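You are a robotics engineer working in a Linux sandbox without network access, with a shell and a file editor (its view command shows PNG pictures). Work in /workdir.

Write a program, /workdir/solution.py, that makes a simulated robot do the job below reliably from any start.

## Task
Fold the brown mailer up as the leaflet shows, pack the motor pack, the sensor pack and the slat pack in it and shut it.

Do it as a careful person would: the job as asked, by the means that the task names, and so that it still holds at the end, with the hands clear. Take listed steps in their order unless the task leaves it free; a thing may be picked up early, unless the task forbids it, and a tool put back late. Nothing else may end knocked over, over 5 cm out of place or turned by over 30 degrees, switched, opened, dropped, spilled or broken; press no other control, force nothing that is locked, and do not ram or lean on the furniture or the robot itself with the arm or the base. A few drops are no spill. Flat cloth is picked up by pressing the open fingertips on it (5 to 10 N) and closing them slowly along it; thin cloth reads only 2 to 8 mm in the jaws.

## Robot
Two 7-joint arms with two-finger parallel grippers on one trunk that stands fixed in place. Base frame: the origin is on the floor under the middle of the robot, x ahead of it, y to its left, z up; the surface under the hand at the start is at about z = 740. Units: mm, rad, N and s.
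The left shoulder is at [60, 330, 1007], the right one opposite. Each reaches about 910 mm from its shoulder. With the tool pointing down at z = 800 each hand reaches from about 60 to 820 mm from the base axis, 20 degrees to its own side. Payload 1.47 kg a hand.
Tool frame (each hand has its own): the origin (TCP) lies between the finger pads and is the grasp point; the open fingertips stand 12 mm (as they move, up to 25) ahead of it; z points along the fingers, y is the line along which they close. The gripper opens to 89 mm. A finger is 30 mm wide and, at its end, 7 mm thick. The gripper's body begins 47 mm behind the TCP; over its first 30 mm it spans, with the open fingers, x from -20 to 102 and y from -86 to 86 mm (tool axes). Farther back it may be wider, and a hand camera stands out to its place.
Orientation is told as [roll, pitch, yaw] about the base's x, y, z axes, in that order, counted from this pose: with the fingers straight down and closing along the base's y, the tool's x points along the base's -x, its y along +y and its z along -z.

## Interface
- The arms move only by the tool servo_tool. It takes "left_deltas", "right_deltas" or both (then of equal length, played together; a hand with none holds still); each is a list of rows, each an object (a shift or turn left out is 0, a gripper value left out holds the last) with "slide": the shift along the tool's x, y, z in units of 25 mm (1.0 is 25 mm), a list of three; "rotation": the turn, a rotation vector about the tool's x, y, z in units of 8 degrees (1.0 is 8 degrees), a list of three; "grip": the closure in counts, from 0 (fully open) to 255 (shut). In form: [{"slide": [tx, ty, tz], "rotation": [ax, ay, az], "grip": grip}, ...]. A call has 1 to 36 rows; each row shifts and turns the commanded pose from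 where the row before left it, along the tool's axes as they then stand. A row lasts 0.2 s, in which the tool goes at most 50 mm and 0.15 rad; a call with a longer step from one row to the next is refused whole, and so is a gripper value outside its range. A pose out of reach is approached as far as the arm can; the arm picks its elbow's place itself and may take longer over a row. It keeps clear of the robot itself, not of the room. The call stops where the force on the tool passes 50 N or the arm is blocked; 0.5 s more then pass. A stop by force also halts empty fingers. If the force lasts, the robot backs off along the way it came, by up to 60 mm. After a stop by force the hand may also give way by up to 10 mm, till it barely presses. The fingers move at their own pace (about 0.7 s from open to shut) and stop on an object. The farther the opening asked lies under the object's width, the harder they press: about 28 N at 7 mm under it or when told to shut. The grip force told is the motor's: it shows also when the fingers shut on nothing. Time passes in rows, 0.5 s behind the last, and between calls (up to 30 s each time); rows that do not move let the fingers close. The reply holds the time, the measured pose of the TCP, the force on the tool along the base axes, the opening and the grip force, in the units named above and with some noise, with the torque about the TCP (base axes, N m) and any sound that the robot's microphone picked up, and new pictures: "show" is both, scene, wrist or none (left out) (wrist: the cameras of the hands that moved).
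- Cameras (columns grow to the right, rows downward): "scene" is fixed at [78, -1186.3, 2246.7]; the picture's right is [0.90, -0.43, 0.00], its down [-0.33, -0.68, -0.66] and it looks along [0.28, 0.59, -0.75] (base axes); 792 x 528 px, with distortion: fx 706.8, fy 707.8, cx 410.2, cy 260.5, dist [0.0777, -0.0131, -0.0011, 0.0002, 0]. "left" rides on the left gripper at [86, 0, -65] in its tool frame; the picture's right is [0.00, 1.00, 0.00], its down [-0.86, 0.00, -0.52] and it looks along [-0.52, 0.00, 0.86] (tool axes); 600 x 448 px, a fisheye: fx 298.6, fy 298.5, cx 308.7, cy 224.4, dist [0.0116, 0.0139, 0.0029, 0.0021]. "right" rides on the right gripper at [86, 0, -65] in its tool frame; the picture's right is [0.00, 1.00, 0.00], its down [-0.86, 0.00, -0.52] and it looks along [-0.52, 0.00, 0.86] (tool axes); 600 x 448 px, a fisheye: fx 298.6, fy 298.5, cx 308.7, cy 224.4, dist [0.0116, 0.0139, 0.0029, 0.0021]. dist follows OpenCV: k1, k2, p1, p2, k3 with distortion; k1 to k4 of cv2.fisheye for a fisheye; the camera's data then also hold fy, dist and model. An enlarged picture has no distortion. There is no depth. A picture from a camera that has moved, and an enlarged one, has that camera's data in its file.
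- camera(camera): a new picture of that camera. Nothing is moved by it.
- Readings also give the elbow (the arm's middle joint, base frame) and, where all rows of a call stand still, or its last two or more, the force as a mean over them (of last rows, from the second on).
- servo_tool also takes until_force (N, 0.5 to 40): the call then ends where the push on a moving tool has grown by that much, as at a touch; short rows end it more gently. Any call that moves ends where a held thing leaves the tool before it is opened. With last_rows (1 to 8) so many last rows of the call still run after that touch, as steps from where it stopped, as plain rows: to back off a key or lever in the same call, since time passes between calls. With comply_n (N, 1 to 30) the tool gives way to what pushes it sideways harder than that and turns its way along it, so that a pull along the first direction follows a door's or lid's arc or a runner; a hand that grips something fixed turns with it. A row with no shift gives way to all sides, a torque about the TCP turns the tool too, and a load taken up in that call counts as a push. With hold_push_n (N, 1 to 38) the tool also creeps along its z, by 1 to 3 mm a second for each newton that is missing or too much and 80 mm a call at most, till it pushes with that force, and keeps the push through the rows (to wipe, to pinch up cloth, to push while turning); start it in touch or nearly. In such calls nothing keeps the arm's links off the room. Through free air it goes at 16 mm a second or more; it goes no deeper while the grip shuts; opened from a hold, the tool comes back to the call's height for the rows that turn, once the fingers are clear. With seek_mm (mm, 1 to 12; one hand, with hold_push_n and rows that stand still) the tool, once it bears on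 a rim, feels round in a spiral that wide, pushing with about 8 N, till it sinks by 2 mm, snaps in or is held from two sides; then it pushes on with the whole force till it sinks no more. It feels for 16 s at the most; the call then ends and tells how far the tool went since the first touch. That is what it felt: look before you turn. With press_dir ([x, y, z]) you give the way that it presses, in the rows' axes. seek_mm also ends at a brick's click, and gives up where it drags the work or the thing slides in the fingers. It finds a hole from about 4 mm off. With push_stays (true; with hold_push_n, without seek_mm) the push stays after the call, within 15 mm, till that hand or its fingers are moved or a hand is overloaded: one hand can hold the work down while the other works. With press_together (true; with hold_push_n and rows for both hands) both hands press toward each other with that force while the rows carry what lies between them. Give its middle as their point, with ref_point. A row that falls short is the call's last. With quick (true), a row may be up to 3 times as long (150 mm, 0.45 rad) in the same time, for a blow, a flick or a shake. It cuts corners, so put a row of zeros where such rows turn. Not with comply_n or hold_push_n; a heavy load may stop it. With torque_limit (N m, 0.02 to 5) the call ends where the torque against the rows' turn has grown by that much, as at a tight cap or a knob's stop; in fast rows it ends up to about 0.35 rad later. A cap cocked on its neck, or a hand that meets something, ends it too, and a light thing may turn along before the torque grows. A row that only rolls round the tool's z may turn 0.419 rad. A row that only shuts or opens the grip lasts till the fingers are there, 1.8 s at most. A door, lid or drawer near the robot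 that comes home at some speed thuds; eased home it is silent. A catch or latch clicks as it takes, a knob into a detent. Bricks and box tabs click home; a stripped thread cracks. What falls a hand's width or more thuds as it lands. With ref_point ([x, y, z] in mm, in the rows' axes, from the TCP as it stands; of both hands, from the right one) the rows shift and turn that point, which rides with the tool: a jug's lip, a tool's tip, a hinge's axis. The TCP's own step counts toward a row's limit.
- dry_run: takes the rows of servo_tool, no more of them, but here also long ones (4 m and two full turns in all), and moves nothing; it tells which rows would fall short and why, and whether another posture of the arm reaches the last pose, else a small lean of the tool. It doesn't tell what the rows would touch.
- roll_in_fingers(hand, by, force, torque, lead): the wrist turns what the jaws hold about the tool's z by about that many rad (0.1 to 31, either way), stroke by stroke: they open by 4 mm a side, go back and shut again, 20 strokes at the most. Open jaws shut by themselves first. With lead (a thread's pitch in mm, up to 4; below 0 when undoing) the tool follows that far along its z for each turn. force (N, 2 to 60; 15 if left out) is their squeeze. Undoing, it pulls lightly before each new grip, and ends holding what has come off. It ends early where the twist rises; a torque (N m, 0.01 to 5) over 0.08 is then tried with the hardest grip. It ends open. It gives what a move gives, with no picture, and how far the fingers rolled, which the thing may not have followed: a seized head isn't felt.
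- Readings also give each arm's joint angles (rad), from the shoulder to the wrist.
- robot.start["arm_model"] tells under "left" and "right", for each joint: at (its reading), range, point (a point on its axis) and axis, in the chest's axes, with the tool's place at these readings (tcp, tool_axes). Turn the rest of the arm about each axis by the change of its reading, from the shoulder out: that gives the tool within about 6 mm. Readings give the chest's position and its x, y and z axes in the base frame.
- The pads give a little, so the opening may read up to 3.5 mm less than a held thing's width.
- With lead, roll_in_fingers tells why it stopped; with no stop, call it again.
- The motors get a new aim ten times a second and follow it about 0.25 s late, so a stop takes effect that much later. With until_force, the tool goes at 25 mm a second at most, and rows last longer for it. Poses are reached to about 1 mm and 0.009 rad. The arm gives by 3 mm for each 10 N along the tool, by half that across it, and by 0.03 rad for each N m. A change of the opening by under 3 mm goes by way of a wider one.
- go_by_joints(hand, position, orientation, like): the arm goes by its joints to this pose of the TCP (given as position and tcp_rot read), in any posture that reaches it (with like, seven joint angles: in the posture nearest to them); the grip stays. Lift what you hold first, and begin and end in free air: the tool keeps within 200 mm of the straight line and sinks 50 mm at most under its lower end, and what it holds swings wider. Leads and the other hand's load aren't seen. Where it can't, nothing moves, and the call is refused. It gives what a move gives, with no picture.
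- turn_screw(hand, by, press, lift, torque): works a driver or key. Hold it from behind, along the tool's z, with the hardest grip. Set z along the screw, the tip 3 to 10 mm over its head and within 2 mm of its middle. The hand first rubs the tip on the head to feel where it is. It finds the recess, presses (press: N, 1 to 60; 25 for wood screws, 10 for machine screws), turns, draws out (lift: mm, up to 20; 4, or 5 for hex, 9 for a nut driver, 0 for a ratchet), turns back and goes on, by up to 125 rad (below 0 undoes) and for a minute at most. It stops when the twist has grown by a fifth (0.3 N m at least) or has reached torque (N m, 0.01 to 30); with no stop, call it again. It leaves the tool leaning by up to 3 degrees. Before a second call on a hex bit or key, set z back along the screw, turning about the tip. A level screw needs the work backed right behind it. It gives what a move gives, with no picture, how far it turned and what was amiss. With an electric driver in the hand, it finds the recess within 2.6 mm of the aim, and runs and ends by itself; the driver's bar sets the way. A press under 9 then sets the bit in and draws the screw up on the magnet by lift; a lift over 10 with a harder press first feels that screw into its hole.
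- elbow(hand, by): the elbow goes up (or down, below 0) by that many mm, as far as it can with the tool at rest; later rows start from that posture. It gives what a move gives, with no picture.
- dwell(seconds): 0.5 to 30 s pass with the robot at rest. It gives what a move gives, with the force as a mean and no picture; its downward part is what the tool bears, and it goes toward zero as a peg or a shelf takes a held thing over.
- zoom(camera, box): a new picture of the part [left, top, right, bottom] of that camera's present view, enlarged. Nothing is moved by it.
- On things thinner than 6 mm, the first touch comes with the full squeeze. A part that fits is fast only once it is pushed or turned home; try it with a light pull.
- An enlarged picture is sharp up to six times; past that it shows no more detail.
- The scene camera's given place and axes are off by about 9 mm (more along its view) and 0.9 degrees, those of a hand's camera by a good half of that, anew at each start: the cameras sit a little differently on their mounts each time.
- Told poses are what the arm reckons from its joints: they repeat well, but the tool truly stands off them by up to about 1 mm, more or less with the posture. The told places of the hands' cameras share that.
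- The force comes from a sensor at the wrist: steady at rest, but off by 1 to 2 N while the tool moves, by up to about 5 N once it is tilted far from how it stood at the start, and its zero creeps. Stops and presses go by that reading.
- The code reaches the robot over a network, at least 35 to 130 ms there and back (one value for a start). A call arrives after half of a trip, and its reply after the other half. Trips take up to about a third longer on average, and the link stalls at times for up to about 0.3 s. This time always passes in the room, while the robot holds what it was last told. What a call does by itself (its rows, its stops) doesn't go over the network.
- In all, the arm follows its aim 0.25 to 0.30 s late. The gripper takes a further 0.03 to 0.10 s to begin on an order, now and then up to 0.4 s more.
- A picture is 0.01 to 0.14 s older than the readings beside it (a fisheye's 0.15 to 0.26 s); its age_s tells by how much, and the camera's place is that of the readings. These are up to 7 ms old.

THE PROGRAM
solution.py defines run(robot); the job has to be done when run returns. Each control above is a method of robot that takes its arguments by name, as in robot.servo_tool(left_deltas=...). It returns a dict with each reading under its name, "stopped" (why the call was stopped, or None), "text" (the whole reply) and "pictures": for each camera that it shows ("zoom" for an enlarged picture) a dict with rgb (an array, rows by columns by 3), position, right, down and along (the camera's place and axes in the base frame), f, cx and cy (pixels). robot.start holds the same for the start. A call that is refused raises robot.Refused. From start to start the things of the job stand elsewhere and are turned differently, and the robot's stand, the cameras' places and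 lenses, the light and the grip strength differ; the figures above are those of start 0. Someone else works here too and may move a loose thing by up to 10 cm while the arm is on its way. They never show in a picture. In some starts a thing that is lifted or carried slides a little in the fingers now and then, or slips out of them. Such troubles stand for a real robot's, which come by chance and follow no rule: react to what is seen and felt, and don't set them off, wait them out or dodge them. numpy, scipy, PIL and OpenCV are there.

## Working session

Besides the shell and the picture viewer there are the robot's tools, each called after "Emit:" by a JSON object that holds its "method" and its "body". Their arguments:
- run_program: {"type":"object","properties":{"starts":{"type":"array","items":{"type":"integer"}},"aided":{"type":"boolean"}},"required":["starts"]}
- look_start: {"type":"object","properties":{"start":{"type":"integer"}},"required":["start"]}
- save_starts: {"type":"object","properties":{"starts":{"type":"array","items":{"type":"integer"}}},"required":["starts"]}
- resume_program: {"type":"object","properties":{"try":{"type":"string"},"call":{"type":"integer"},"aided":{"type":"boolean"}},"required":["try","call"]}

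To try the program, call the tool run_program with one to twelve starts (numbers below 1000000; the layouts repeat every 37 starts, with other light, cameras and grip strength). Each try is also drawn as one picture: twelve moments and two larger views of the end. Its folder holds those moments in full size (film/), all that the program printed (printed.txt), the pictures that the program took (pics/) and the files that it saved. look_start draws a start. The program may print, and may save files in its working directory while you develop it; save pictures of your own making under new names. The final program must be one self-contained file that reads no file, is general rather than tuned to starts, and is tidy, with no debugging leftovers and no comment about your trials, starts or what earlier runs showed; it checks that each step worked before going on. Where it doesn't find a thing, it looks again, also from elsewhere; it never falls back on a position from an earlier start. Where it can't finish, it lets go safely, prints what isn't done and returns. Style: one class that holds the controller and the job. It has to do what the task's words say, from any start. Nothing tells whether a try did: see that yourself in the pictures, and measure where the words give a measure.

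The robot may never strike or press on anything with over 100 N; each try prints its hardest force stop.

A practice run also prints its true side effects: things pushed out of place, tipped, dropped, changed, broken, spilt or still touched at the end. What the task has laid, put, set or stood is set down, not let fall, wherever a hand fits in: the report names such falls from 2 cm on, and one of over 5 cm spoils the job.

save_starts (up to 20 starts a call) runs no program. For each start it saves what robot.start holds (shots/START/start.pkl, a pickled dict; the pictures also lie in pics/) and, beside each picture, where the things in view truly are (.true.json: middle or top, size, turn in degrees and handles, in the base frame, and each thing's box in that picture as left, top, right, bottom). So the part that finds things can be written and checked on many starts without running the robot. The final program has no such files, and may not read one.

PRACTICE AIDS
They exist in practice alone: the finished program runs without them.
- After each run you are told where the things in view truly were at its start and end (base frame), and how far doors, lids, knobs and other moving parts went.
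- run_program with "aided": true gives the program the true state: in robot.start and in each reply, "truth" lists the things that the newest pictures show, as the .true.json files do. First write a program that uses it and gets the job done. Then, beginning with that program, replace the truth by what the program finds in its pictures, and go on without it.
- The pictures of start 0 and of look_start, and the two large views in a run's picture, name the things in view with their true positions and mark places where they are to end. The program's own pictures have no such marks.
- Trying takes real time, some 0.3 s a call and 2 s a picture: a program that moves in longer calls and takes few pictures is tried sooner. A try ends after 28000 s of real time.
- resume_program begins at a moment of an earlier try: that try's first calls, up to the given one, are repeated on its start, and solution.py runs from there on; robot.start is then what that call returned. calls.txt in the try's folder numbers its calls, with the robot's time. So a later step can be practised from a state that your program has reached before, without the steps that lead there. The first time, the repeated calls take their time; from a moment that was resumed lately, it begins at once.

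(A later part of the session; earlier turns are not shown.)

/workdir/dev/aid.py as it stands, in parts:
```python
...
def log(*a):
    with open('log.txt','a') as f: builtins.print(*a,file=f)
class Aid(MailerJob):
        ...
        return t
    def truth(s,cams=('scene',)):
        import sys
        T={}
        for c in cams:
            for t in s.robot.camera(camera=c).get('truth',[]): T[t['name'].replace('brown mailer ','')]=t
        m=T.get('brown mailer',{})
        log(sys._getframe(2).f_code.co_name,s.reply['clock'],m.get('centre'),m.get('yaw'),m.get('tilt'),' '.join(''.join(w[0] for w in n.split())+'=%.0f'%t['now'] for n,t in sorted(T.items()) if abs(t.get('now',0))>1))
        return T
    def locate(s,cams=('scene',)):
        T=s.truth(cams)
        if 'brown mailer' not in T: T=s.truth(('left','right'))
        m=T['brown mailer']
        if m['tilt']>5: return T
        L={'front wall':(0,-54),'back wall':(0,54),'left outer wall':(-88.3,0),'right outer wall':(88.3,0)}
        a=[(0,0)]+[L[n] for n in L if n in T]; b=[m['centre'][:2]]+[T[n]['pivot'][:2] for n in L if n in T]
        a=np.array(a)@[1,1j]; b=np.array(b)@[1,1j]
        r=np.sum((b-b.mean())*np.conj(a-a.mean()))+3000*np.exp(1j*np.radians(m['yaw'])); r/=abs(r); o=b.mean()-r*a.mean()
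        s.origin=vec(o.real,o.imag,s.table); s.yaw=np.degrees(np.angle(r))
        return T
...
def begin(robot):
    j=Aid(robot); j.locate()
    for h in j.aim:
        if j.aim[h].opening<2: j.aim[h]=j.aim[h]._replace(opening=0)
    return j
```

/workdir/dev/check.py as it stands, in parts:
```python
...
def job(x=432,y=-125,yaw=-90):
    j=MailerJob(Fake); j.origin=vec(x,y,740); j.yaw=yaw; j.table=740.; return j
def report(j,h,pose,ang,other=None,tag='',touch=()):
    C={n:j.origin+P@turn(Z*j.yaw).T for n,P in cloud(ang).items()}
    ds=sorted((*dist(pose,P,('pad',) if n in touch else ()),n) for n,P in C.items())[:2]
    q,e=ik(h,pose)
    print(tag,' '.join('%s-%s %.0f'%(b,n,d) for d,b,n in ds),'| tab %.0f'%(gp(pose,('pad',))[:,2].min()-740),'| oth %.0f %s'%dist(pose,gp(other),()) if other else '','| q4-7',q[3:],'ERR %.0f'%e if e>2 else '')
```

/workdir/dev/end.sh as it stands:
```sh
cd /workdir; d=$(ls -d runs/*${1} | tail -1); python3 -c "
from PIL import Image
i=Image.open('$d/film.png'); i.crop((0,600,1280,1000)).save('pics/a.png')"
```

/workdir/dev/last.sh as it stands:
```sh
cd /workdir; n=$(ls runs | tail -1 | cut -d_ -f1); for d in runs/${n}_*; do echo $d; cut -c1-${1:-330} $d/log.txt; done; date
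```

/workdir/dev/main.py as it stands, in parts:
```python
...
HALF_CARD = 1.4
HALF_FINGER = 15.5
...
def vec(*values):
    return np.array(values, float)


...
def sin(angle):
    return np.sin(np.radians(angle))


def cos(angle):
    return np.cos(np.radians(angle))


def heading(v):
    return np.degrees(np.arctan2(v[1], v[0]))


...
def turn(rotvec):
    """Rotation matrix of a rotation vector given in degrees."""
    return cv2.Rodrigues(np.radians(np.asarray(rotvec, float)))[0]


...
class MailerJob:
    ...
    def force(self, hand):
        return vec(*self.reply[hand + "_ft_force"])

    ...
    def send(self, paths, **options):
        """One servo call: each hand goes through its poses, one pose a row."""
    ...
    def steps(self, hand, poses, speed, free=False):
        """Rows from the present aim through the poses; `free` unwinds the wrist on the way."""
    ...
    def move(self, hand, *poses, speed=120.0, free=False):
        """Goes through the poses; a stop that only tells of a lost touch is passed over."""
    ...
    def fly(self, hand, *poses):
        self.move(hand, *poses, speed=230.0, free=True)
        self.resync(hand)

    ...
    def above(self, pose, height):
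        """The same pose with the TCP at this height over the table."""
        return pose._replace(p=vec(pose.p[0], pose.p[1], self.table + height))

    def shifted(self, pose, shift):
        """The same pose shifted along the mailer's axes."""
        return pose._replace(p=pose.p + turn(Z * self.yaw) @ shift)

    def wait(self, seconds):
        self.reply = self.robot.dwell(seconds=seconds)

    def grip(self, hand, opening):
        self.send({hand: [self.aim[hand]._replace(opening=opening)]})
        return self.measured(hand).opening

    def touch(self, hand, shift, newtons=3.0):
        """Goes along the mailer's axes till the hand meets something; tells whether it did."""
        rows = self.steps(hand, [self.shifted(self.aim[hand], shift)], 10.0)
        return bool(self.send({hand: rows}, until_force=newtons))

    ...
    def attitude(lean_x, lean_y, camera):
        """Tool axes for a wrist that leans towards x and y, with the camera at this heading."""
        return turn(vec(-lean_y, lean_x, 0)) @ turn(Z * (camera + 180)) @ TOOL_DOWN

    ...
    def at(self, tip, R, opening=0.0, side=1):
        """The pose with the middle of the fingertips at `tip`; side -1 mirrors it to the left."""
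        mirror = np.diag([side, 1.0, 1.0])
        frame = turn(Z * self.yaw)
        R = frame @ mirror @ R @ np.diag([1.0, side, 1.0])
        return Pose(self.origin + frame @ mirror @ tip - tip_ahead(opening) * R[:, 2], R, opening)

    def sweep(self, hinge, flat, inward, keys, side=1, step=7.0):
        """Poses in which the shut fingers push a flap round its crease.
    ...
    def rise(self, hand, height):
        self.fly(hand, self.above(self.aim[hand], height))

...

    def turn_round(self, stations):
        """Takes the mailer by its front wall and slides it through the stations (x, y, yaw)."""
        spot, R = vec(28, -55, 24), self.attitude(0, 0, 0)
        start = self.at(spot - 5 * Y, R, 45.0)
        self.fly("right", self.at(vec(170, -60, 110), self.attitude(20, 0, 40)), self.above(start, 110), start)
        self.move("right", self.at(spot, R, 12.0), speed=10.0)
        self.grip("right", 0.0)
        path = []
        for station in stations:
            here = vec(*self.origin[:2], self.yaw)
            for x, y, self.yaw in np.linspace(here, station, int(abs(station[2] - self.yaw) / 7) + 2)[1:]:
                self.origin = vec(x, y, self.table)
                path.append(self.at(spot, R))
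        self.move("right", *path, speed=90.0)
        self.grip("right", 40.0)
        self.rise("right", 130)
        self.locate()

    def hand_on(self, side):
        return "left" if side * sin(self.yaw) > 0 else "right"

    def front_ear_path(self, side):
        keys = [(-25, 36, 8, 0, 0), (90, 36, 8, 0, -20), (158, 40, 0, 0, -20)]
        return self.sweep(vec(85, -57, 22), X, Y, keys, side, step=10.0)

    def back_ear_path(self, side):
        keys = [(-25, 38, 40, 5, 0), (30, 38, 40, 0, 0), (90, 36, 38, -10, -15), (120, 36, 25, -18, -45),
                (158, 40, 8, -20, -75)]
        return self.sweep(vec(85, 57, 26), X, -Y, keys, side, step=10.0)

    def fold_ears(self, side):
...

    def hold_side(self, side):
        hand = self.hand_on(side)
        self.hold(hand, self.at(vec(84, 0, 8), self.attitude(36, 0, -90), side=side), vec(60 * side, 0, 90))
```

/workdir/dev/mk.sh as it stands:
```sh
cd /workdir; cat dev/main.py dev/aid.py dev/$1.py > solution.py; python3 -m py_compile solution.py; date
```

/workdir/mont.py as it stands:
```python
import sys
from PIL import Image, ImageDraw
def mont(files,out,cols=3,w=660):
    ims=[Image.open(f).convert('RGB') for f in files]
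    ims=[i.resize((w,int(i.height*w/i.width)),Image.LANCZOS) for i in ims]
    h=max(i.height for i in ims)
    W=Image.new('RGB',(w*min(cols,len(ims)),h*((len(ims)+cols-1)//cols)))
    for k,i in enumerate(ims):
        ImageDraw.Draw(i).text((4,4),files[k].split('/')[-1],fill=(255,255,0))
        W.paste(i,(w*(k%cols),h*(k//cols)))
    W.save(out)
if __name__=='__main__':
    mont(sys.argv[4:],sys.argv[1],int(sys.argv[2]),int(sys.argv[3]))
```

```bash
cd /workdir
python3 - <<'E'
import re
s=open('dev/main.py').read()
a=s.index('    def turn_round'); b=s.index('    def hand_on')
s=s[:a]+'''    def front_grip(self, side, opening=0.0):
        return self.at(vec(50, -54, 27), self.attitude(15, 0, 0), opening, side)

    def take_front_wall(self, hand, side):
        start = self.shifted(self.front_grip(side, 45.0), -6 * Y)
        self.fly(hand, self.above(start, 120), start)
        self.move(hand, self.front_grip(side, 12.0), speed=10.0)
        self.grip(hand, 0.0)

    def let_go(self, hand):
        self.grip(hand, 36.0)
        self.rise(hand, 130)

    def slide(self, hand, stations):
        """Slides the mailer that this hand holds through the stations (x, y, yaw)."""
        frame, held, path = turn(Z * self.yaw), self.aim[hand], []
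        spot, R = frame.T @ (held.p - self.origin), frame.T @ held.R
        for station in stations:
            here = vec(*self.origin[:2], self.yaw)
            for x, y, self.yaw in np.linspace(here, station, int(abs(station[2] - self.yaw) / 7) + 2)[1:]:
                self.origin, frame = vec(x, y, self.table), turn(Z * self.yaw)
                path.append(held._replace(p=self.origin + frame @ spot, R=frame @ R))
        self.move(hand, *path, speed=90.0)

'''+s[b:]
a=s.index('    def hold_side')
s=s[:a]+'''    def right_back_wall_path(self, side):
        return self.sweep(vec(112, 54, HALF_CARD), Y, Z, [(55, 125, 40, 0, 0), (96, 125, 40, 0, 0)], side)

    def right_back_wall(self, side):
        hand, path = self.hand_on(side), self.right_back_wall_path(side)
        out = vec(70 * side, 0, 20)
        self.fly(hand, self.at(vec(200, 0, 140), self.attitude(30, 0, 0), side=side), self.shifted(path[0], out), path[0])
        self.move(hand, *path)
        self.move(hand, *path[:1:-1], self.shifted(path[2], out), speed=50.0)
        self.locate()

    def inner_wall_path(self, side, floor):
        R = self.attitude(0, 0, 0)
        lift = [self.at(vec(x + HALF_FINGER, -4, floor + z), R, side=side)
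                for x, z in [(212, -1), (211, -1), (210.5, 5), (208, 15), (201, 26)]]
        keys = [(90, 36, 0, 0, 0), (135, 36, 12, 0, 0), (176, 48, 25, 0, 0)]
        return lift, self.sweep(vec(151.5, -4, 7), X, Z, keys, side, step=10.0)

    def crease_inner_wall(self, side):
        hand = self.hand_on(side)
        start = self.at(vec(224 + HALF_FINGER, -4, 0), self.attitude(0, 0, 0), side=side)
        self.fly(hand, self.above(start, 130), self.shifted(start, 6 * Z))
        self.touch(hand, -10 * Z)
        self.floor = self.aim[hand].p[2] - start.p[2]
        lift, over = self.inner_wall_path(side, self.floor)
        self.move(hand, *lift, speed=25.0)
        self.locate()
        self.move(hand, *over)
        self.wait(15)
        self.locate()
        self.move(hand, *over[::-1], self.shifted(over[0], vec(30 * side, 0, 20)))
        self.rise(hand, 130)
        self.locate()

    def jaws(self, outer, lean, opening, side):
        """Jaws across a side wall, with the tip of the outer pad at this x and z."""
        tip = vec(outer[0], -5, outer[1]) + opening / 2 * vec(-cos(lean), 0, sin(lean))
        return self.at(tip, self.attitude(lean, 0, -90), opening, side)

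    def roll_path(self, side):
        low = self.floor + 4.5
        up = [self.jaws(outer, 38, 76.0, side) for outer in
              [(163, low), (151, low), (146, 12), (138, 23), (126, 34), (110, 44), (90, 48)]]
        over = []
        for fold, height in [(80, 48), (105, 40), (125, 34), (140, 29), (152, 25), (162, 23), (171, 21), (178, 21)]:
            inner = (vec(88.3, 62.4) + 6.7 * vec(-sin(fold / 2), cos(fold / 2))
                     + 42 * vec(-sin(fold), cos(fold)) + HALF_CARD * vec(cos(fold), sin(fold)))
            span = (inner - (90, height)) * (-1, 1)
            over.append(self.jaws((90, height), heading(span), np.linalg.norm(span), side))
        return up, over

    def roll_side(self, side):
        hand = self.hand_on(side)
        up, over = self.roll_path(side)
        self.fly(hand, self.shifted(up[0], vec(45 * side, 0, 75)), self.shifted(up[0], vec(12 * side, 0, 16)))
        self.move(hand, *up, speed=40.0)
        self.locate()
        for pose in over:
            self.send({hand: [row._replace(opening=pose.opening) for row in self.steps(hand, [pose], 60.0)]})
            self.locate()
        self.grip(hand, 0.0)
        self.locate()
'''
open('dev/main.py','w').write(s)
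E
cat > dev/c1.py <<'E'
from check import *
j=job(470,-70,90); j.floor=0
for side in (1,-1):
    h=j.hand_on(side); o=j.front_grip(-side); n='r' if side>0 else 'l'
    A={'fw':90,'bw':80}
    report(j,j.hand_on(-side),o,dict(A,rfe=90,rbe=90,lfe=90,lbe=90),tag='hold',touch=('fw',))
    report(j,h,j.back_ear_path(side)[-1],{**A,n+'be':155},o,'be',(n+'be',))
    report(j,h,j.front_ear_path(side)[-1],{**A,n+'be':90,n+'fe':155},o,'fe',(n+'fe',))
    A.update(rfe=90,rbe=90,lfe=90,lbe=90)
    P=j.right_back_wall_path(side)
    report(j,h,P[0],dict(A,bw=70),o,'n0');report(j,h,P[-1],dict(A,bw=95),o,'n1',(n+'lw',))
    l,ov=j.inner_wall_path(side,0)
    for p,a in((l[0],0),(ov[0],90),(ov[5],135),(ov[-1],176)): report(j,h,p,{**A,n+'wt':a/2,n+'iw':a/2},o,'iw%d'%a,(n+'iw',))
    up,ov=j.roll_path(side)
    for p,a in zip(up,(0,3,12,25,42,63,90)): report(j,h,p,{**A,n+'ow':a,n+'wt':50,n+'iw':50},o,'up%d'%a,(n+'ow',n+'wt',n+'iw'))
    for p,a in list(zip(ov,(80,105,125,140,152,162,171,178)))[::2]+[(ov[-1],178)]: report(j,h,p,{**A,'bw':88,n+'ow':90,n+'wt':a/2,n+'iw':a/2},o,'ov%d w%.0f'%(a,p.opening),(n+'ow',n+'wt',n+'iw',n+'fe',n+'be'))
E
cd dev && python3 c1.py
```

```text
hold knuckle-fw 3 pad-lfe 10 | tab 64  | q4-7 [2.2 0.5 0.6 1.5] 
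be pad-bw 17 pad-base 19 | tab 59 | oth 40 body | q4-7 [1.8 0.4 1.  0.6] 
fe knuckle-fw 2 knuckle-rfe 6 | tab 64 | oth 18 box | q4-7 [1.9 0.  0.7 1.9] 
n0 knuckle-rlw 10 pad-l 41 | tab 91 | oth 198 pad | q4-7 [2.7 1.3 0.6 1. ] 
n1 knuckle-rlw 20 pad-l 23 | tab 122 | oth 149 pad | q4-7 [2.5 1.1 0.7 1.1] 
iw0 knuckle-riw 40 pad-rwt 56 | tab 41 | oth 191 box | q4-7 [ 2.3 -0.   0.5  2. ] 
iw90 knuckle-riw 18 body-rlw 31 | tab 85 | oth 132 box | q4-7 [2.2 0.  0.7 2.1] 
iw135 link-rlw 22 pad-rwt 29 | tab 78 | oth 121 box | q4-7 [2.2 0.3 0.5 1.8] 
iw176 pad-rfe 5 pad-rbe 7 | tab 49 | oth 118 box | q4-7 [2.2 0.9 0.5 1.3] 
up0 pad-rfe 13 pad-rbe 14 | tab 22 | oth 129 link | q4-7 [ 2.3  1.2  0.6 -0.7] 
up3 pad-rfe 2 pad-rbe 3 | tab 22 | oth 117 link | q4-7 [ 2.3  1.2  0.6 -0.7] 
up12 pad-rfe 4 pad-rbe 7 | tab 30 | oth 111 link | q4-7 [ 2.3  1.2  0.6 -0.7] 
up25 pad-rfe 15 pad-rbe 18 | tab 41 | oth 103 link | q4-7 [ 2.3  1.2  0.6 -0.6] 
up42 knuckle-riw 26 knuckle-rwt 26 | tab 52 | oth 91 link | q4-7 [ 2.3  1.2  0.6 -0.6] 
up63 pad-rfe 25 pad-rbe 25 | tab 62 | oth 78 link | q4-7 [ 2.2  1.2  0.6 -0.5] 
up90 pad-rfe 5 pad-rbe 5 | tab 66 | oth 61 knuckle | q4-7 [ 2.2  1.2  0.6 -0.5] 
ov80 w55 box-rlw 6 box-l 27 | tab 72 | oth 58 link | q4-7 [ 2.2  1.   0.5 -0.3] 
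ov125 w44 box-rlw 6 box-l 6 | tab 70 | oth 44 link | q4-7 [2.1 0.3 0.6 0.4] 
ov152 w29 box-rlw 6 box-l 6 | tab 65 | oth 53 body | q4-7 [2.1 0.1 0.6 0.5] 
ov171 w16 knuckle-rwt 5 knuckle-row 5 | tab 62 | oth 54 body | q4-7 [2.1 0.1 0.6 0.6] 
ov178 w11 knuckle-rwt 2 knuckle-row 2 | tab 62 | oth 47 body | q4-7 [ 2.  -0.   0.7  0.7] 
hold knuckle-fw 3 pad-rfe 10 | tab 64  | q4-7 [1.9 0.4 0.6 1.8] 
be pad-bw 17 pad-base 19 | tab 59 | oth 40 body | q4-7 [2.1 0.3 1.  0.4] 
fe knuckle-fw 2 knuckle-lfe 6 | tab 64 | oth 18 box | q4-7 [2.2 0.  0.6 1.7] 
n0 knuckle-llw 10 pad-l 41 | tab 91 | oth 198 pad | q4-7 [2.8 1.  0.9 0.9] 
n1 knuckle-llw 20 pad-l 23 | tab 122 | oth 149 pad | q4-7 [2.6 0.9 1.  1. ] 
iw0 knuckle-liw 40 pad-lwt 56 | tab 41 | oth 191 box | q4-7 [ 2.5 -0.   0.5  1.6] 
iw90 knuckle-liw 18 body-llw 31 | tab 85 | oth 132 box | q4-7 [2.4 0.  0.6 1.8] 
iw135 link-llw 22 pad-lwt 29 | tab 78 | oth 121 box | q4-7 [2.4 0.4 0.6 1.5] 
iw176 pad-lfe 5 pad-lbe 7 | tab 49 | oth 118 box | q4-7 [2.4 0.8 0.6 1.1] 
up0 pad-lfe 13 pad-lbe 14 | tab 22 | oth 129 link | q4-7 [ 2.4  1.   0.8 -0.8] 
up3 pad-lfe 2 pad-lbe 3 | tab 22 | oth 117 link | q4-7 [ 2.4  1.   0.8 -0.8] 
up12 pad-lfe 4 pad-lbe 7 | tab 30 | oth 111 link | q4-7 [ 2.4  1.   0.8 -0.8] 
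up25 pad-lfe 15 pad-lbe 18 | tab 41 | oth 103 link | q4-7 [ 2.4  1.   0.8 -0.8] 
up42 knuckle-liw 26 knuckle-lwt 26 | tab 52 | oth 91 link | q4-7 [ 2.4  1.   0.8 -0.7] 
up63 pad-lfe 25 pad-lbe 25 | tab 62 | oth 78 link | q4-7 [ 2.4  1.   0.8 -0.7] 
up90 pad-lfe 5 pad-lbe 5 | tab 66 | oth 61 knuckle | q4-7 [ 2.4  1.   0.8 -0.6] 
ov80 w55 box-llw 6 box-l 27 | tab 72 | oth 58 link | q4-7 [ 2.4  0.9  0.7 -0.5] 
ov125 w44 box-llw 6 box-l 6 | tab 70 | oth 44 link | q4-7 [2.4 0.4 0.5 0.1] 
ov152 w29 box-llw 6 box-l 6 | tab 65 | oth 53 body | q4-7 [2.3 0.2 0.5 0.3] 
ov171 w16 knuckle-lwt 5 knuckle-low 5 | tab 62 | oth 54 body | q4-7 [2.3 0.1 0.6 0.3] 
ov178 w11 knuckle-lwt 2 knuckle-low 2 | tab 62 | oth 47 body | q4-7 [ 2.3 -0.1  0.6  0.5] 
```

```bash
cd /workdir && cat > dev/t1.py <<'E'
def run(robot):
    j=begin(robot)
    j.fly("right", j.at(vec(200,-80,130), j.attitude(10,0,150)))
    j.take_front_wall("right",-1); j.locate()
    j.slide("right",[(530,-120,j.yaw),(530,-120,-270),(470,-100,-270)])
    j.locate(); j.fold_ears(1)
    j.let_go("right"); j.fly("right", j.at(vec(200,-40,130), j.attitude(20,0,0),side=-1))
    j.take_front_wall("left",1); j.locate()
    j.fold_ears(-1); j.crease_inner_wall(-1); j.right_back_wall(-1); j.roll_side(-1)
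E
sh dev/mk.sh t1
```

```text
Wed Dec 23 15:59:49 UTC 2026
```

Emit:
{"method": "resume_program", "body": {"try": "025_start28", "call": 53, "aided": true}}

```text
start 28: the program crashed; ended at 236 s after 29 calls; force stops 1, the hardest at 53 N; side effects: mailer front is still touched; wash basket is still touched; mailer left back ear is still touched; picture: runs/026_start28/film.png
truly, at the start (base frame, mm): brown mailer middle [608.0, -97.0, 741.0], turned 76.0 degrees; motor pack middle [452.0, 167.0, 753.0], turned -77.0 degrees; brown mailer inside top [604.0, -96.0, 743.0], turned 76.0 degrees; sensor pack middle [462.0, 261.0, 750.0], turned -6.0 degrees; slat pack middle [434.0, 355.0, 750.0], turned -115.0 degrees; brown mailer lid middle [445.0, -57.0, 741.0], turned to -0.0 degrees (shut 90.0, open 0.0); brown mailer back wall middle [526.0, -77.0, 741.0], turned to -0.0 degrees (shut 90.0, open 0.0); brown mailer left lid wing middle [421.0, -153.0, 741.0], turned to 0.0 degrees (shut 90.0, open 0.0); brown mailer tuck flap middle [368.0, -38.0, 741.0], turned to -0.0 degrees (shut 90.0, open 0.0); brown mailer left back ear middle [501.0, -183.0, 741.0], turned to 0.0 degrees (shut 90.0, open 0.0); brown mailer right lid wing middle [469.0, 40.0, 741.0], turned to 0.0 degrees (shut 90.0, open 0.0); brown mailer right back ear middle [553.0, 28.0, 741.0], turned to 0.0 degrees (shut 90.0, open 0.0); brown mailer left outer wall middle [579.0, -213.0, 741.0], turned to -0.0 degrees (shut 90.0, open 0.0); brown mailer left wall top middle [571.0, -245.0, 741.0], turned to 0.0 degrees (shut 90.0, open 0.0); brown mailer right outer wall middle [636.0, 19.0, 741.0], turned to -0.0 degrees (shut 90.0, open 0.0); brown mailer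 left inner wall middle [563.0, -278.0, 741.0], turned to 0.0 degrees (shut 90.0, open 0.0)
truly, at the end (base frame, mm): brown mailer middle [472.0, -101.0, 742.0], turned 91.0 degrees; motor pack middle [452.0, 167.0, 753.0], turned -77.0 degrees; brown mailer inside top [468.0, -101.0, 743.0], turned 91.0 degrees; sensor pack middle [462.0, 261.0, 750.0], turned -6.0 degrees; slat pack middle [434.0, 355.0, 750.0], turned -115.0 degrees; brown mailer left back ear middle [429.0, -209.0, 770.0], turned to 20.2 degrees (shut 90.0, open 0.0); brown mailer right front ear middle [501.0, -17.0, 771.0], turned to 92.4 degrees (shut 90.0, open 0.0); brown mailer front wall middle [526.0, -100.0, 772.0], turned to 90.2 degrees (shut 90.0, open 0.0); brown mailer left wall top middle [474.0, -254.0, 742.0], turned to 0.2 degrees (shut 90.0, open 0.0); brown mailer left outer wall middle [474.0, -220.0, 742.0], turned to 0.1 degrees (shut 90.0, open 0.0); brown mailer left inner wall middle [475.0, -287.0, 742.0], turned to -0.2 degrees (shut 90.0, open 0.0); brown mailer left lid wing middle [425.0, -201.0, 855.0], turned to 0.2 degrees (shut 90.0, open 0.0); brown mailer right back ear middle [442.0, -15.0, 770.0], turned to 86.1 degrees (shut 90.0, open 0.0); brown mailer right outer wall middle [471.0, 18.0, 742.0], turned to 0.1 degrees (shut 90.0, open 0.0); brown mailer left front ear middle [528.0, -209.0, 771.0], turned to -1.0 degrees (shut 90.0, open 0.0); brown mailer right wall top middle [470.0, 52.0, 742.0], turned to 0.4 degrees (shut 90.0, open 0.0)
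truly, parts that move: brown mailer lid turns from 90 (shut) to 0 (open) degrees: -0 at the start, -0 to 10.2 on the way, 0.1 at the end; brown mailer back wall turns from 90 (shut) to 0 (open) degrees: -0 at the start, -0 to 139.6 on the way, 72.7 at the end; brown mailer left lid wing turns from 90 (shut) to 0 (open) degrees: 0 at the start, 0 to 0.3 on the way, 0.2 at the end; brown mailer tuck flap turns from 90 (shut) to 0 (open) degrees: -0 at the start, -0 to 1.2 on the way, 1.2 at the end; brown mailer left back ear turns from 90 (shut) to 0 (open) degrees: 0 at the start, -7.1 to 22.1 on the way, 20.2 at the end; brown mailer right lid wing turns from 90 (shut) to 0 (open) degrees: 0 at the start, 0 to 0.5 on the way, 0.5 at the end; brown mailer right back ear turns from 90 (shut) to 0 (open) degrees: 0 at the start, -1.1 to 148.9 on the way, 86.1 at the end; brown mailer left outer wall turns from 90 (shut) to 0 (open) degrees: -0 at the start, -0.1 to 0.3 on the way, 0.1 at the end
Traceback (most recent call last):
  File "solution.py", line 533, in run
    j.fold_ears(-1); j.crease_inner_wall(-1); j.right_back_wall(-1); j.roll_side(-1)
    ~~~~~~~~~~~^^^^
  File "solution.py", line 403, in fold_ears
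    self.move(hand, *path)
    ~~~~~~~~~^^^^^^^^^^^^^
  File "solution.py", line 153, in move
    raise RuntimeError(f"the {hand} hand was stopped: {trouble}")
RuntimeError: the right hand was stopped: stopped in row 12 (right hand): the force on the tool passed its limit at 53 N (the readings are from after the stop); the commanded pose is now the measured one
```

```bash
cd /workdir && sh dev/last.sh 230
```

```text
runs/026_start28
begin 165.1 [446.0, -124.0, 741.0] -95.0 0 bw=81 fw=81 l=1 rfe=-1 tf=1
run 173.2 [447.0, -124.0, 742.0] -95.0 0 bw=79 fw=90 lfe=-1 rfe=-1
  slide r 181.1 e [-2  0  0] F [1 1 4] q [0.1 1.2 0.6] elb1180 
  slide r 186.7 e [-2  1  0] F [-1  0  4] q [0.5 0.6 1.5] elb1267 
run 186.7 [470.0, -103.0, 742.0] 90.0 0 bw=72 fw=90 lfe=-1 rfe=-1
fold_ears 203.2 [469.0, -102.0, 741.0] 90.0 0 bw=73 fw=90 lfe=-1 rbe=149 rfe=-1
fold_ears 219.6 [470.0, -103.0, 742.0] 90.0 0 bw=73 fw=90 lfe=-1 rbe=86 rfe=159
fold_ears 223.1 [470.0, -102.0, 742.0] 90.0 0 fw=90 lfe=-1 rbe=86 rfe=92
run 230.6 [471.0, -101.0, 742.0] 90.0 0 bw=73 fw=90 lfe=-1 rbe=86 rfe=92
  fold_ears r 235.7 e [-78  32 -12] F [1 2 2] q [1.1 0.8 0.7] elb1289 ['stopped in row 12 (right hand): the force on the tool passed its limit at 53 N (the readings are from after the stop); the commanded pose is now the m']
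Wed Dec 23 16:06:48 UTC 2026
```

```bash
cd /workdir && sh dev/end.sh; cut -c1-60 runs/026_start28/calls.txt | tail -8
```

```text
75 225.2 s servo_tool
76 226.6 s servo_tool
77 228.2 s servo_tool
78 229.6 s servo_tool
79 230.6 s servo_tool
80 230.6 s camera
81 232.8 s servo_tool
82 235.7 s servo_tool
```

View /workdir/pics/a.png

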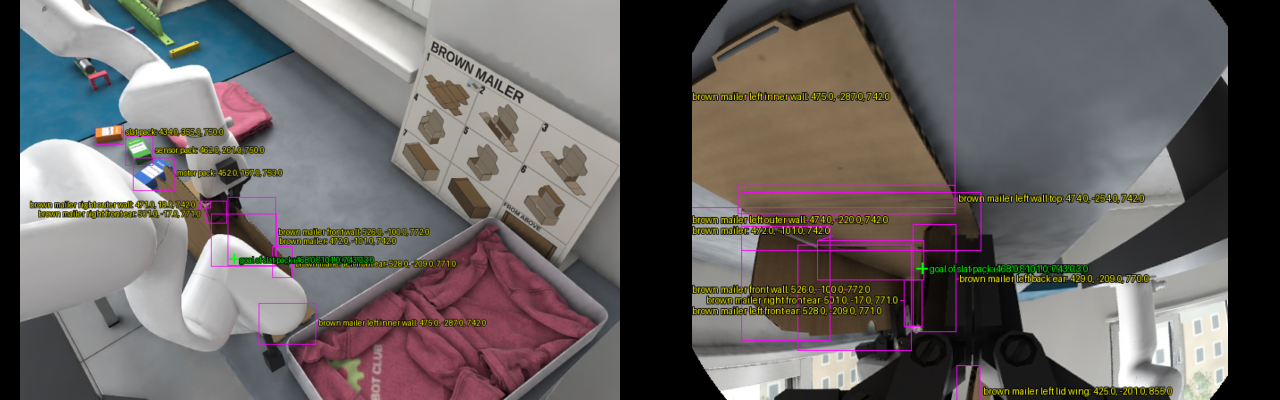

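```bash
cd /workdir && cat > dev/t1.py <<'E'
def run(robot):
    j=begin(robot)
    j.aim["left"]=j.aim["left"]._replace(opening=0)
    j.slide("left",[(480,-60,j.yaw)]); j.locate()
    j.fold_ears(-1); j.crease_inner_wall(-1); j.right_back_wall(-1); j.roll_side(-1)
E
sed -i "s/if j.aim\[h\].opening<2:/if j.aim[h].opening<2 or robot.start[h+'_grasp_force']>15:/" dev/aid.py
python3 - <<'E'
s=open('/workdir/dev/aid.py').read()
s=s.replace("    def locate(s,cams=('scene',)):\n        T=s.truth(cams)","    cams=('scene',)\n    def locate(s,cams=None):\n        T=s.truth(cams or s.cams)")
open('/workdir/dev/aid.py','w').write(s)
E
sed -i 's/    j.fold_ears(-1);/    j.cams=("right",); j.fold_ears(-1);/' dev/t1.py
sh dev/mk.sh t1
```

```text
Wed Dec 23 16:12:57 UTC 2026
```

Emit:
{"method": "resume_program", "body": {"try": "026_start28", "call": 80, "aided": true}}

```text
start 28: the program ran to its end; ended at 324 s after 49 calls; force stops 0; side effects: mailer front is still touched; mailer left front ear is still touched; mailer left back ear is still touched; picture: runs/027_start28/film.png
truly, at the start (base frame, mm): brown mailer middle [608.0, -97.0, 741.0], turned 76.0 degrees; motor pack middle [452.0, 167.0, 753.0], turned -77.0 degrees; brown mailer inside top [604.0, -96.0, 743.0], turned 76.0 degrees; sensor pack middle [462.0, 261.0, 750.0], turned -6.0 degrees; slat pack middle [434.0, 355.0, 750.0], turned -115.0 degrees; brown mailer lid middle [445.0, -57.0, 741.0], turned to -0.0 degrees (shut 90.0, open 0.0); brown mailer back wall middle [526.0, -77.0, 741.0], turned to -0.0 degrees (shut 90.0, open 0.0); brown mailer left lid wing middle [421.0, -153.0, 741.0], turned to 0.0 degrees (shut 90.0, open 0.0); brown mailer tuck flap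 middle [368.0, -38.0, 741.0], turned to -0.0 degrees (shut 90.0, open 0.0); brown mailer left back ear middle [501.0, -183.0, 741.0], turned to 0.0 degrees (shut 90.0, open 0.0); brown mailer right lid wing middle [469.0, 40.0, 741.0], turned to 0.0 degrees (shut 90.0, open 0.0); brown mailer right back ear middle [553.0, 28.0, 741.0], turned to 0.0 degrees (shut 90.0, open 0.0); brown mailer left outer wall middle [579.0, -213.0, 741.0], turned to -0.0 degrees (shut 90.0, open 0.0); brown mailer left wall top middle [571.0, -245.0, 741.0], turned to 0.0 degrees (shut 90.0, open 0.0); brown mailer right outer wall middle [636.0, 19.0, 741.0], turned to -0.0 degrees (shut 90.0, open 0.0); brown mailer left inner wall middle [563.0, -278.0, 741.0], turned to 0.0 degrees (shut 90.0, open 0.0)
truly, at the end (base frame, mm): brown mailer middle [480.0, -60.0, 742.0], turned 90.0 degrees; motor pack middle [457.0, 191.0, 753.0], turned -87.0 degrees; brown mailer inside top [476.0, -60.0, 743.0], turned 90.0 degrees; sensor pack middle [462.0, 261.0, 750.0], turned -6.0 degrees; slat pack middle [434.0, 355.0, 750.0], turned -115.0 degrees; brown mailer left front ear middle [510.0, -145.0, 771.0], turned to 90.5 degrees (shut 90.0, open 0.0); brown mailer right front ear middle [509.0, 24.0, 771.0], turned to 92.2 degrees (shut 90.0, open 0.0); brown mailer left back ear middle [443.0, -145.0, 775.0], turned to 90.4 degrees (shut 90.0, open 0.0); brown mailer left outer wall middle [480.0, -179.0, 746.0], turned to 6.3 degrees (shut 90.0, open 0.0); brown mailer front wall middle [533.0, -60.0, 772.0], turned to 90.2 degrees (shut 90.0, open 0.0); brown mailer left inner wall middle [480.0, -209.0, 780.0], turned to 92.7 degrees (shut 90.0, open 0.0); brown mailer left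 wall top middle [480.0, -213.0, 750.0], turned to 3.4 degrees (shut 90.0, open 0.0); brown mailer right back ear middle [443.0, 26.0, 775.0], turned to 86.0 degrees (shut 90.0, open 0.0); brown mailer right outer wall middle [479.0, 59.0, 742.0], turned to 0.3 degrees (shut 90.0, open 0.0); brown mailer left lid wing middle [405.0, -159.0, 854.0], turned to 1.4 degrees (shut 90.0, open 0.0); brown mailer back wall middle [420.0, -60.0, 772.0], turned to 78.7 degrees (shut 90.0, open 0.0)
truly, parts that move: brown mailer lid turns from 90 (shut) to 0 (open) degrees: -0 at the start, -0 to 2 on the way, 1 at the end; brown mailer back wall turns from 90 (shut) to 0 (open) degrees: -0 at the start, -0 to 92.5 on the way, 78.7 at the end; brown mailer left lid wing turns from 90 (shut) to 0 (open) degrees: 0 at the start, 0 to 3 on the way, 1.4 at the end; brown mailer tuck flap turns from 90 (shut) to 0 (open) degrees: -0 at the start, -0 to 1.2 on the way, 1.2 at the end; brown mailer left back ear turns from 90 (shut) to 0 (open) degrees: 0 at the start, -1 to 151 on the way, 90.4 at the end; brown mailer right lid wing turns from 90 (shut) to 0 (open) degrees: 0 at the start, 0 to 0.5 on the way, 0.4 at the end; brown mailer right back ear turns from 90 (shut) to 0 (open) degrees: 0 at the start, -1 to 148.9 on the way, 86 at the end; brown mailer left outer wall turns from 90 (shut) to 0 (open) degrees: -0 at the start, -0 to 6.3 on the way, 6.3 at the end
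```

```bash
cd /workdir && sh dev/last.sh 230
```

```text
runs/027_start28
begin 230.6 [471.0, -101.0, 742.0] 90.0 0 bw=73 fw=90 lfe=-1 rbe=86 rfe=92
run 231.9 [479.0, -61.0, 742.0] 90.0 0 bw=72 fw=90 lfe=-1 rbe=86 rfe=92
fold_ears 245.4 [479.0, -60.0, 742.0] 90.0 0 bw=71 fw=90 lbe=150 rbe=86 rfe=92
fold_ears 261.6 [480.0, -61.0, 742.0] 90.0 0 bw=71 fw=90 lbe=88 lfe=159 rbe=86 rfe=92
fold_ears 265.1 [479.0, -61.0, 742.0] 90.0 0 fw=90 lbe=88 lfe=92 rbe=86 rfe=92
  crease_inner_wall r 271.5 e [-3  0  0] F [-7  1  1] q [0.1 0.6 1.6] elb1286 
crease_inner_wall 271.5 [480.0, -56.0, 742.0] 90.0 0 bw=72 fw=90 lbe=87 lfe=92 liw=12 lwt=12 rbe=86 rfe=92
crease_inner_wall 290.3 [479.0, -60.0, 742.0] 90.0 0 fw=90 lbe=87 lfe=92 liw=154 lwt=14 rbe=86 rfe=92
crease_inner_wall 294.4 [479.0, -60.0, 742.0] 90.0 0 bw=72 fw=90 lfe=92 liw=93 lwt=4 rbe=86 rfe=92
right_back_wall 304.6 [479.0, -60.0, 742.0] 90.0 0 bw=82 fw=90 lfe=92 llw=2 l=1 rbe=86 rfe=92
roll_side 312.4 [479.0, -61.0, 742.0] 90.0 0 bw=79 fw=90 lbe=87 lfe=92 liw=95 llw=2 low=6 rbe=86 rfe=92
roll_side 313.8 [479.0, -60.0, 742.0] 90.0 0 bw=79 fw=90 lbe=87 lfe=92 liw=93 llw=2 low=6 lwt=3 rbe=86 rfe=92
roll_side 314.8 [479.0, -61.0, 742.0] 90.0 0 bw=79 fw=90 lbe=87 lfe=92 liw=93 llw=2 low=6 lwt=3 rbe=86 rfe=92
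roll_side 316.3 [479.0, -61.0, 742.0] 90.0 0 bw=79 fw=90 lbe=87 lfe=92 liw=93 llw=2 low=6 lwt=3 rbe=86 rfe=92
roll_side 317.1 [479.0, -61.0, 742.0] 90.0 0 bw=79 fw=90 lbe=88 lfe=92 liw=93 llw=2 low=6 lwt=3 rbe=86 rfe=92
roll_side 318.6 [479.0, -60.0, 742.0] 90.0 0 bw=79 fw=90 lbe=88 lfe=92 liw=93 llw=2 low=6 lwt=3 rbe=86 rfe=92
roll_side 320.0 [479.0, -60.0, 742.0] 90.0 0 bw=79 fw=90 lbe=88 lfe=92 liw=93 llw=2 low=6 lwt=3 rbe=86 rfe=92
roll_side 321.5 [479.0, -60.0, 742.0] 90.0 0 bw=79 fw=90 lbe=88 lfe=92 liw=93 llw=2 low=6 lwt=3 rbe=86 rfe=92
roll_side 322.9 [479.0, -60.0, 742.0] 90.0 0 bw=79 fw=90 lbe=88 lfe=92 liw=93 llw=1 low=6 lwt=3 rbe=86 rfe=92
roll_side 324.0 [480.0, -60.0, 742.0] 90.0 0 bw=79 fw=90 lbe=90 lfe=90 liw=93 llw=1 low=6 lwt=3 rbe=86 rfe=92
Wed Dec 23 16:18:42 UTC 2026
```

```bash
cd /workdir && grep -E "294\.[34]" runs/027_start28/calls.txt; python3 - <<'E'
s=open('dev/main.py').read()
s=s.replace('''        low = self.floor + 4.5
        up = [self.jaws(outer, 38, 76.0, side) for outer in
              [(163, low), (151, low), (146, 12), (138, 23), (126, 34), (110, 44), (90, 48)]]
''','''        up = [self.jaws((162, 52), 15, 76.0, side)] + [self.jaws(outer, 38, 76.0, side) for outer in [
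            (162, 12), (146, 12), (138, 23), (126, 34), (110, 44), (90, 48)]]
''')
s=s.replace('''        self.fly(hand, self.shifted(up[0], vec(45 * side, 0, 75)), self.shifted(up[0], vec(12 * side, 0, 16)))
        self.move(hand, *up, speed=40.0)
''','''        lift = [self.at(vec(88.3 + 64 * cos(a) - 34 * sin(a / 2), -5, 1.4 + 64 * sin(a) + 34 * cos(a / 2)),
                        self.attitude(-a / 2, 0, -90), side=side) for a in range(0, 61, 10)]
        start = lift[0]._replace(opening=50.0)
        self.fly(hand, self.above(start, 130), start)
        self.grip(hand, 0.0)
        self.locate()
        self.move(hand, *lift, speed=60.0)
        self.locate()
        self.grip(hand, 76.0)
        self.move(hand, *up[:2])
        self.locate()
        self.move(hand, *up[2:], speed=60.0)
''')
open('dev/main.py','w').write(s)
E
cat > dev/t1.py <<'E'
def run(robot):
    j=begin(robot); j.cams=("right",)
    j.right_back_wall(-1); j.roll_side(-1); log(j.reply['text'])
    for k in range(3):
        j.move("right", j.shifted(j.aim["right"], -4*Z), speed=10.); j.locate(); log(j.force("right"), j.reply['right_opening'])
    j.grip("right",30.); j.locate()
E
sh dev/mk.sh t1
```

```text
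103 294.4 s servo_tool
104 294.4 s camera
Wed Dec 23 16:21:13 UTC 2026
```

Emit:
{"method": "resume_program", "body": {"try": "027_start28", "call": 104, "aided": true}}

```text
start 28: the program ran to its end; ended at 339 s after 41 calls; force stops 0; side effects: mailer front is still touched; mailer left inner is still touched; picture: runs/028_start28/film.png
truly, at the start (base frame, mm): brown mailer middle [608.0, -97.0, 741.0], turned 76.0 degrees; motor pack middle [452.0, 167.0, 753.0], turned -77.0 degrees; brown mailer inside top [604.0, -96.0, 743.0], turned 76.0 degrees; sensor pack middle [462.0, 261.0, 750.0], turned -6.0 degrees; slat pack middle [434.0, 355.0, 750.0], turned -115.0 degrees; brown mailer lid middle [445.0, -57.0, 741.0], turned to -0.0 degrees (shut 90.0, open 0.0); brown mailer back wall middle [526.0, -77.0, 741.0], turned to -0.0 degrees (shut 90.0, open 0.0); brown mailer left lid wing middle [421.0, -153.0, 741.0], turned to 0.0 degrees (shut 90.0, open 0.0); brown mailer tuck flap middle [368.0, -38.0, 741.0], turned to -0.0 degrees (shut 90.0, open 0.0); brown mailer left back ear middle [501.0, -183.0, 741.0], turned to 0.0 degrees (shut 90.0, open 0.0); brown mailer right lid wing middle [469.0, 40.0, 741.0], turned to 0.0 degrees (shut 90.0, open 0.0); brown mailer right back ear middle [553.0, 28.0, 741.0], turned to 0.0 degrees (shut 90.0, open 0.0); brown mailer left outer wall middle [579.0, -213.0, 741.0], turned to -0.0 degrees (shut 90.0, open 0.0); brown mailer left wall top middle [571.0, -245.0, 741.0], turned to 0.0 degrees (shut 90.0, open 0.0); brown mailer right outer wall middle [636.0, 19.0, 741.0], turned to -0.0 degrees (shut 90.0, open 0.0); brown mailer left inner wall middle [563.0, -278.0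, 741.0], turned to 0.0 degrees (shut 90.0, open 0.0)
truly, at the end (base frame, mm): brown mailer middle [479.0, -61.0, 742.0], turned 90.0 degrees; brown mailer inside top [475.0, -61.0, 743.0], turned 90.0 degrees; brown mailer left inner wall middle [479.0, -137.0, 778.0], turned to 120.3 degrees (shut 90.0, open 0.0); brown mailer left outer wall middle [480.0, -149.0, 772.0], turned to 90.1 degrees (shut 90.0, open 0.0); brown mailer left wall top middle [479.0, -147.0, 805.0], turned to 44.5 degrees (shut 90.0, open 0.0); brown mailer left front ear middle [510.0, -146.0, 771.0], turned to 90.0 degrees (shut 90.0, open 0.0); brown mailer right front ear middle [509.0, 23.0, 771.0], turned to 92.2 degrees (shut 90.0, open 0.0); brown mailer left back ear middle [444.0, -146.0, 774.0], turned to 89.6 degrees (shut 90.0, open 0.0); brown mailer front wall middle [533.0, -61.0, 772.0], turned to 90.1 degrees (shut 90.0, open 0.0); brown mailer right back ear middle [443.0, 25.0, 774.0], turned to 86.0 degrees (shut 90.0, open 0.0); brown mailer right outer wall middle [479.0, 58.0, 742.0], turned to 0.4 degrees (shut 90.0, open 0.0); brown mailer left lid wing middle [407.0, -161.0, 854.0], turned to 1.4 degrees (shut 90.0, open 0.0); brown mailer back wall middle [420.0, -61.0, 772.0], turned to 80.3 degrees (shut 90.0, open 0.0); brown mailer right wall top middle [478.0, 92.0, 742.0], turned to 0.4 degrees (shut 90.0, open 0.0); brown mailer lid middle [406.0, -61.0, 853.0], turned to 0.7 degrees (shut 90.0, open 0.0); brown mailer right lid wing middle [406.0, 38.0, 854.0], turned to 0.4 degrees (shut 90.0, open 0.0)
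truly, parts that move: brown mailer lid turns from 90 (shut) to 0 (open) degrees: -0 at the start, -0 to 2 on the way, 0.7 at the end; brown mailer back wall turns from 90 (shut) to 0 (open) degrees: -0 at the start, -0 to 92.5 on the way, 80.3 at the end; brown mailer left lid wing turns from 90 (shut) to 0 (open) degrees: 0 at the start, 0 to 3.4 on the way, 1.4 at the end; brown mailer tuck flap turns from 90 (shut) to 0 (open) degrees: -0 at the start, -0 to 1 on the way, 1 at the end; brown mailer left back ear turns from 90 (shut) to 0 (open) degrees: 0 at the start, -1 to 151 on the way, 89.6 at the end; brown mailer right lid wing turns from 90 (shut) to 0 (open) degrees: 0 at the start, 0 to 0.5 on the way, 0.4 at the end; brown mailer right back ear turns from 90 (shut) to 0 (open) degrees: 0 at the start, 0 to 86.1 on the way, 86 at the end; brown mailer left outer wall turns from 90 (shut) to 0 (open) degrees: -0 at the start, -0 to 90.5 on the way, 90.1 at the end
```

```bash
cd /workdir && sh dev/last.sh 230
```

```text
runs/028_start28
begin 294.4 [479.0, -60.0, 742.0] 90.0 0 bw=72 fw=90 lfe=92 liw=93 lwt=4 rbe=86 rfe=92
right_back_wall 304.1 [479.0, -61.0, 742.0] 90.0 0 bw=82 fw=90 lbe=87 lfe=92 liw=93 llw=2 l=1 rbe=86 rfe=92
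roll_side 309.6 [479.0, -59.0, 742.0] 90.0 0 bw=82 fw=90 lbe=87 lfe=92 liw=88 llw=2 lwt=3 l=1 rbe=86 rfe=92
  roll_side r 312.8 e [-2  0  1] F [-4  1  2] q [-0.4  1.2  0.8] elb1265 
roll_side 312.8 [479.0, -58.0, 742.0] 90.0 0 bw=82 fw=90 lbe=87 lfe=92 liw=62 llw=2 low=56 lwt=2 l=1 rbe=86 rfe=92
roll_side 317.7 [479.0, -61.0, 742.0] 90.0 0 bw=81 fw=90 lbe=87 lfe=92 liw=82 llw=2 low=25 lwt=4 rbe=86 rfe=92
roll_side 320.4 [479.0, -60.0, 742.0] 90.0 0 bw=80 fw=90 lbe=88 lfe=92 liw=82 llw=2 low=85 lwt=4 l=1 rbe=86 rfe=92
roll_side 321.4 [479.0, -60.0, 742.0] 90.0 0 bw=80 fw=90 lbe=89 lfe=92 liw=83 llw=2 low=87 lwt=4 l=1 rbe=86 rfe=92
roll_side 323.3 [479.0, -60.0, 742.0] 90.0 0 bw=80 fw=90 lbe=89 lfe=92 liw=105 llw=2 low=86 lwt=5 rbe=86 rfe=92
roll_side 324.7 [480.0, -60.0, 742.0] 90.0 0 bw=79 fw=90 lbe=89 lfe=92 liw=120 llw=2 low=87 lwt=6 rbe=86 rfe=92
roll_side 326.1 [479.0, -61.0, 742.0] 90.0 0 bw=79 fw=90 lbe=89 lfe=92 liw=131 llw=1 low=90 lwt=7 rbe=86 rfe=92
  roll_side r 327.7 e [1 0 0] F [2 0 1] q [0.2 0.6 0.2] elb1276 ['stopped in row 1 (right hand): the held thing left the tool; the commanded pose is now the measured one']
roll_side 327.7 [479.0, -61.0, 742.0] 90.0 0 bw=79 fw=90 lbe=90 lfe=92 liw=130 llw=1 low=90 lwt=17 rbe=86 rfe=92
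  roll_side r 328.6 e [ 2 -1  2] F [3 1 4] q [0.1 0.6 0.3] elb1275 
roll_side 328.6 [480.0, -61.0, 742.0] 91.0 0 bw=79 fw=90 lbe=90 lfe=92 liw=129 llw=1 low=90 lwt=27 rbe=86 rfe=92
  roll_side r 330.0 e [1 0 1] F [2 1 3] q [0.2 0.6 0.3] elb1274 
roll_side 330.0 [480.0, -61.0, 741.0] 91.0 0 bw=79 fw=90 lbe=90 lfe=91 liw=124 llw=1 low=90 lwt=43 rbe=86 rfe=92
roll_side 331.4 [480.0, -62.0, 742.0] 91.0 0 bw=79 fw=90 lbe=90 lfe=90 liw=123 llw=1 low=90 lwt=51 rbe=86 rfe=92
roll_side 333.0 [480.0, -61.0, 742.0] 90.0 0 bw=80 fw=90 lbe=90 lfe=90 liw=123 llw=1 low=90 lwt=57 rbe=86 rfe=92
clock: 333.0
left_position: [532.7, -4.6, 791.7]
left_tcp_rot: [0.003, -0.269, -1.567]
left_ft_force: [0.7, -1.0, 0.2]
left_mean force: [0.33, -2.0, 0.05]
left_moment: [-0.04, -0.05, 0.05]
left_opening: 2.7
left_grasp_force: 24.6
left_joint angles: [0.126, 0.567, 0.466, 1.937, -0.023, 0.55, 2.101]
left_elbow: [253.0, 282.0, 1229.0]
right_position: [484.7, -144.4, 786.1]
right_tcp_rot: [0.031, 0.0, -3.138]
right_ft_force: [-1.2, -0.4, 0.7]
right_mean force: [-0.68, 0.82, 1.05]
right_moment: [0.34, 0.09, 0.14]
right_opening: 9.2
right_grasp_force: 27.4
right_joint angles: [0.628, 0.293, -0.206, 2.255, 0.054, 0.611, 0.382]
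right_elbow: [175.1, -260.1, 1273.0]
right joints allow a turn about the tool's z of: [3.316, -3.665]
chest position: [0.1, 0.1, 1007.2]
chest axes: [[1.0, 0.0, 0.0], [0.0, 1.0, 0.0], [0.0, 0.0, 1.0]]
  run r 334.1 e [ 0 -1  3] F [-2  3  6] q [0.1 0.6 0.4] elb1272 
run 334.1 [480.0, -60.0, 741.0] 91.0 0 bw=80 fw=90 lbe=90 lfe=90 liw=122 llw=1 low=90 lwt=57 rbe=86 rfe=92
[-2.6 -1.7  5.8] 9.2
  run r 335.2 e [ 0 -1  7] F [-4  6 16] q [0.1 0.6 0.4] elb1272 
run 335.2 [480.0, -60.0, 741.0] 91.0 0 bw=80 fw=90 lbe=90 lfe=90 liw=122 llw=1 low=90 lwt=58 rbe=86 rfe=92
[-5.7 -3.7 16.1] 9.2
  run r 336.2 e [ 0 -1 11] F [-5 10 23] q [0.1 0.6 0.4] elb1272 
run 336.2 [481.0, -60.0, 741.0] 91.0 0 bw=80 fw=90 lbe=90 lfe=90 liw=121 llw=1 low=90 lwt=58 rbe=86 rfe=92
[-9.5 -5.6 23.3] 9.2
  grip r 338.8 e [-1 -1 11] F [1 0 0] q [0.1 0.6 0.4] elb1273 
run 338.8 [479.0, -61.0, 742.0] 90.0 0 bw=80 fw=90 lbe=90 lfe=90 liw=120 llw=1 low=90 lwt=44 rbe=86 rfe=92
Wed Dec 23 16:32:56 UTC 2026
```

```bash
cd /workdir && tail -22 runs/028_start28/calls.txt | cut -c1-30 | tr '\n' ';'; ls runs/028_start28/pics/*right.png | tail -9 | head -9 > /tmp/l; python3 mont.py pics/a.png 3 500 $(sed -n '1p;5p;9p' /tmp/l)
```

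```text
124 324.7 s servo_tool;125 324.7 s camera;126 326.1 s servo_tool;127 326.1 s camera;128 327.7 s servo_tool;129 327.8 s camera;130 328.6 s servo_tool;131 328.6 s camera;132 330.0 s servo_tool;133 330.0 s camera;134 331.4 s servo_tool;135 331.5 s camera;136 333.0 s servo_tool;137 333.1 s camera;138 334.1 s servo_tool;139 334.2 s camera;140 335.2 s servo_tool;141 335.2 s camera;142 336.2 s servo_tool;143 336.3 s camera;144 338.8 s servo_tool;145 338.8 s camera;
```

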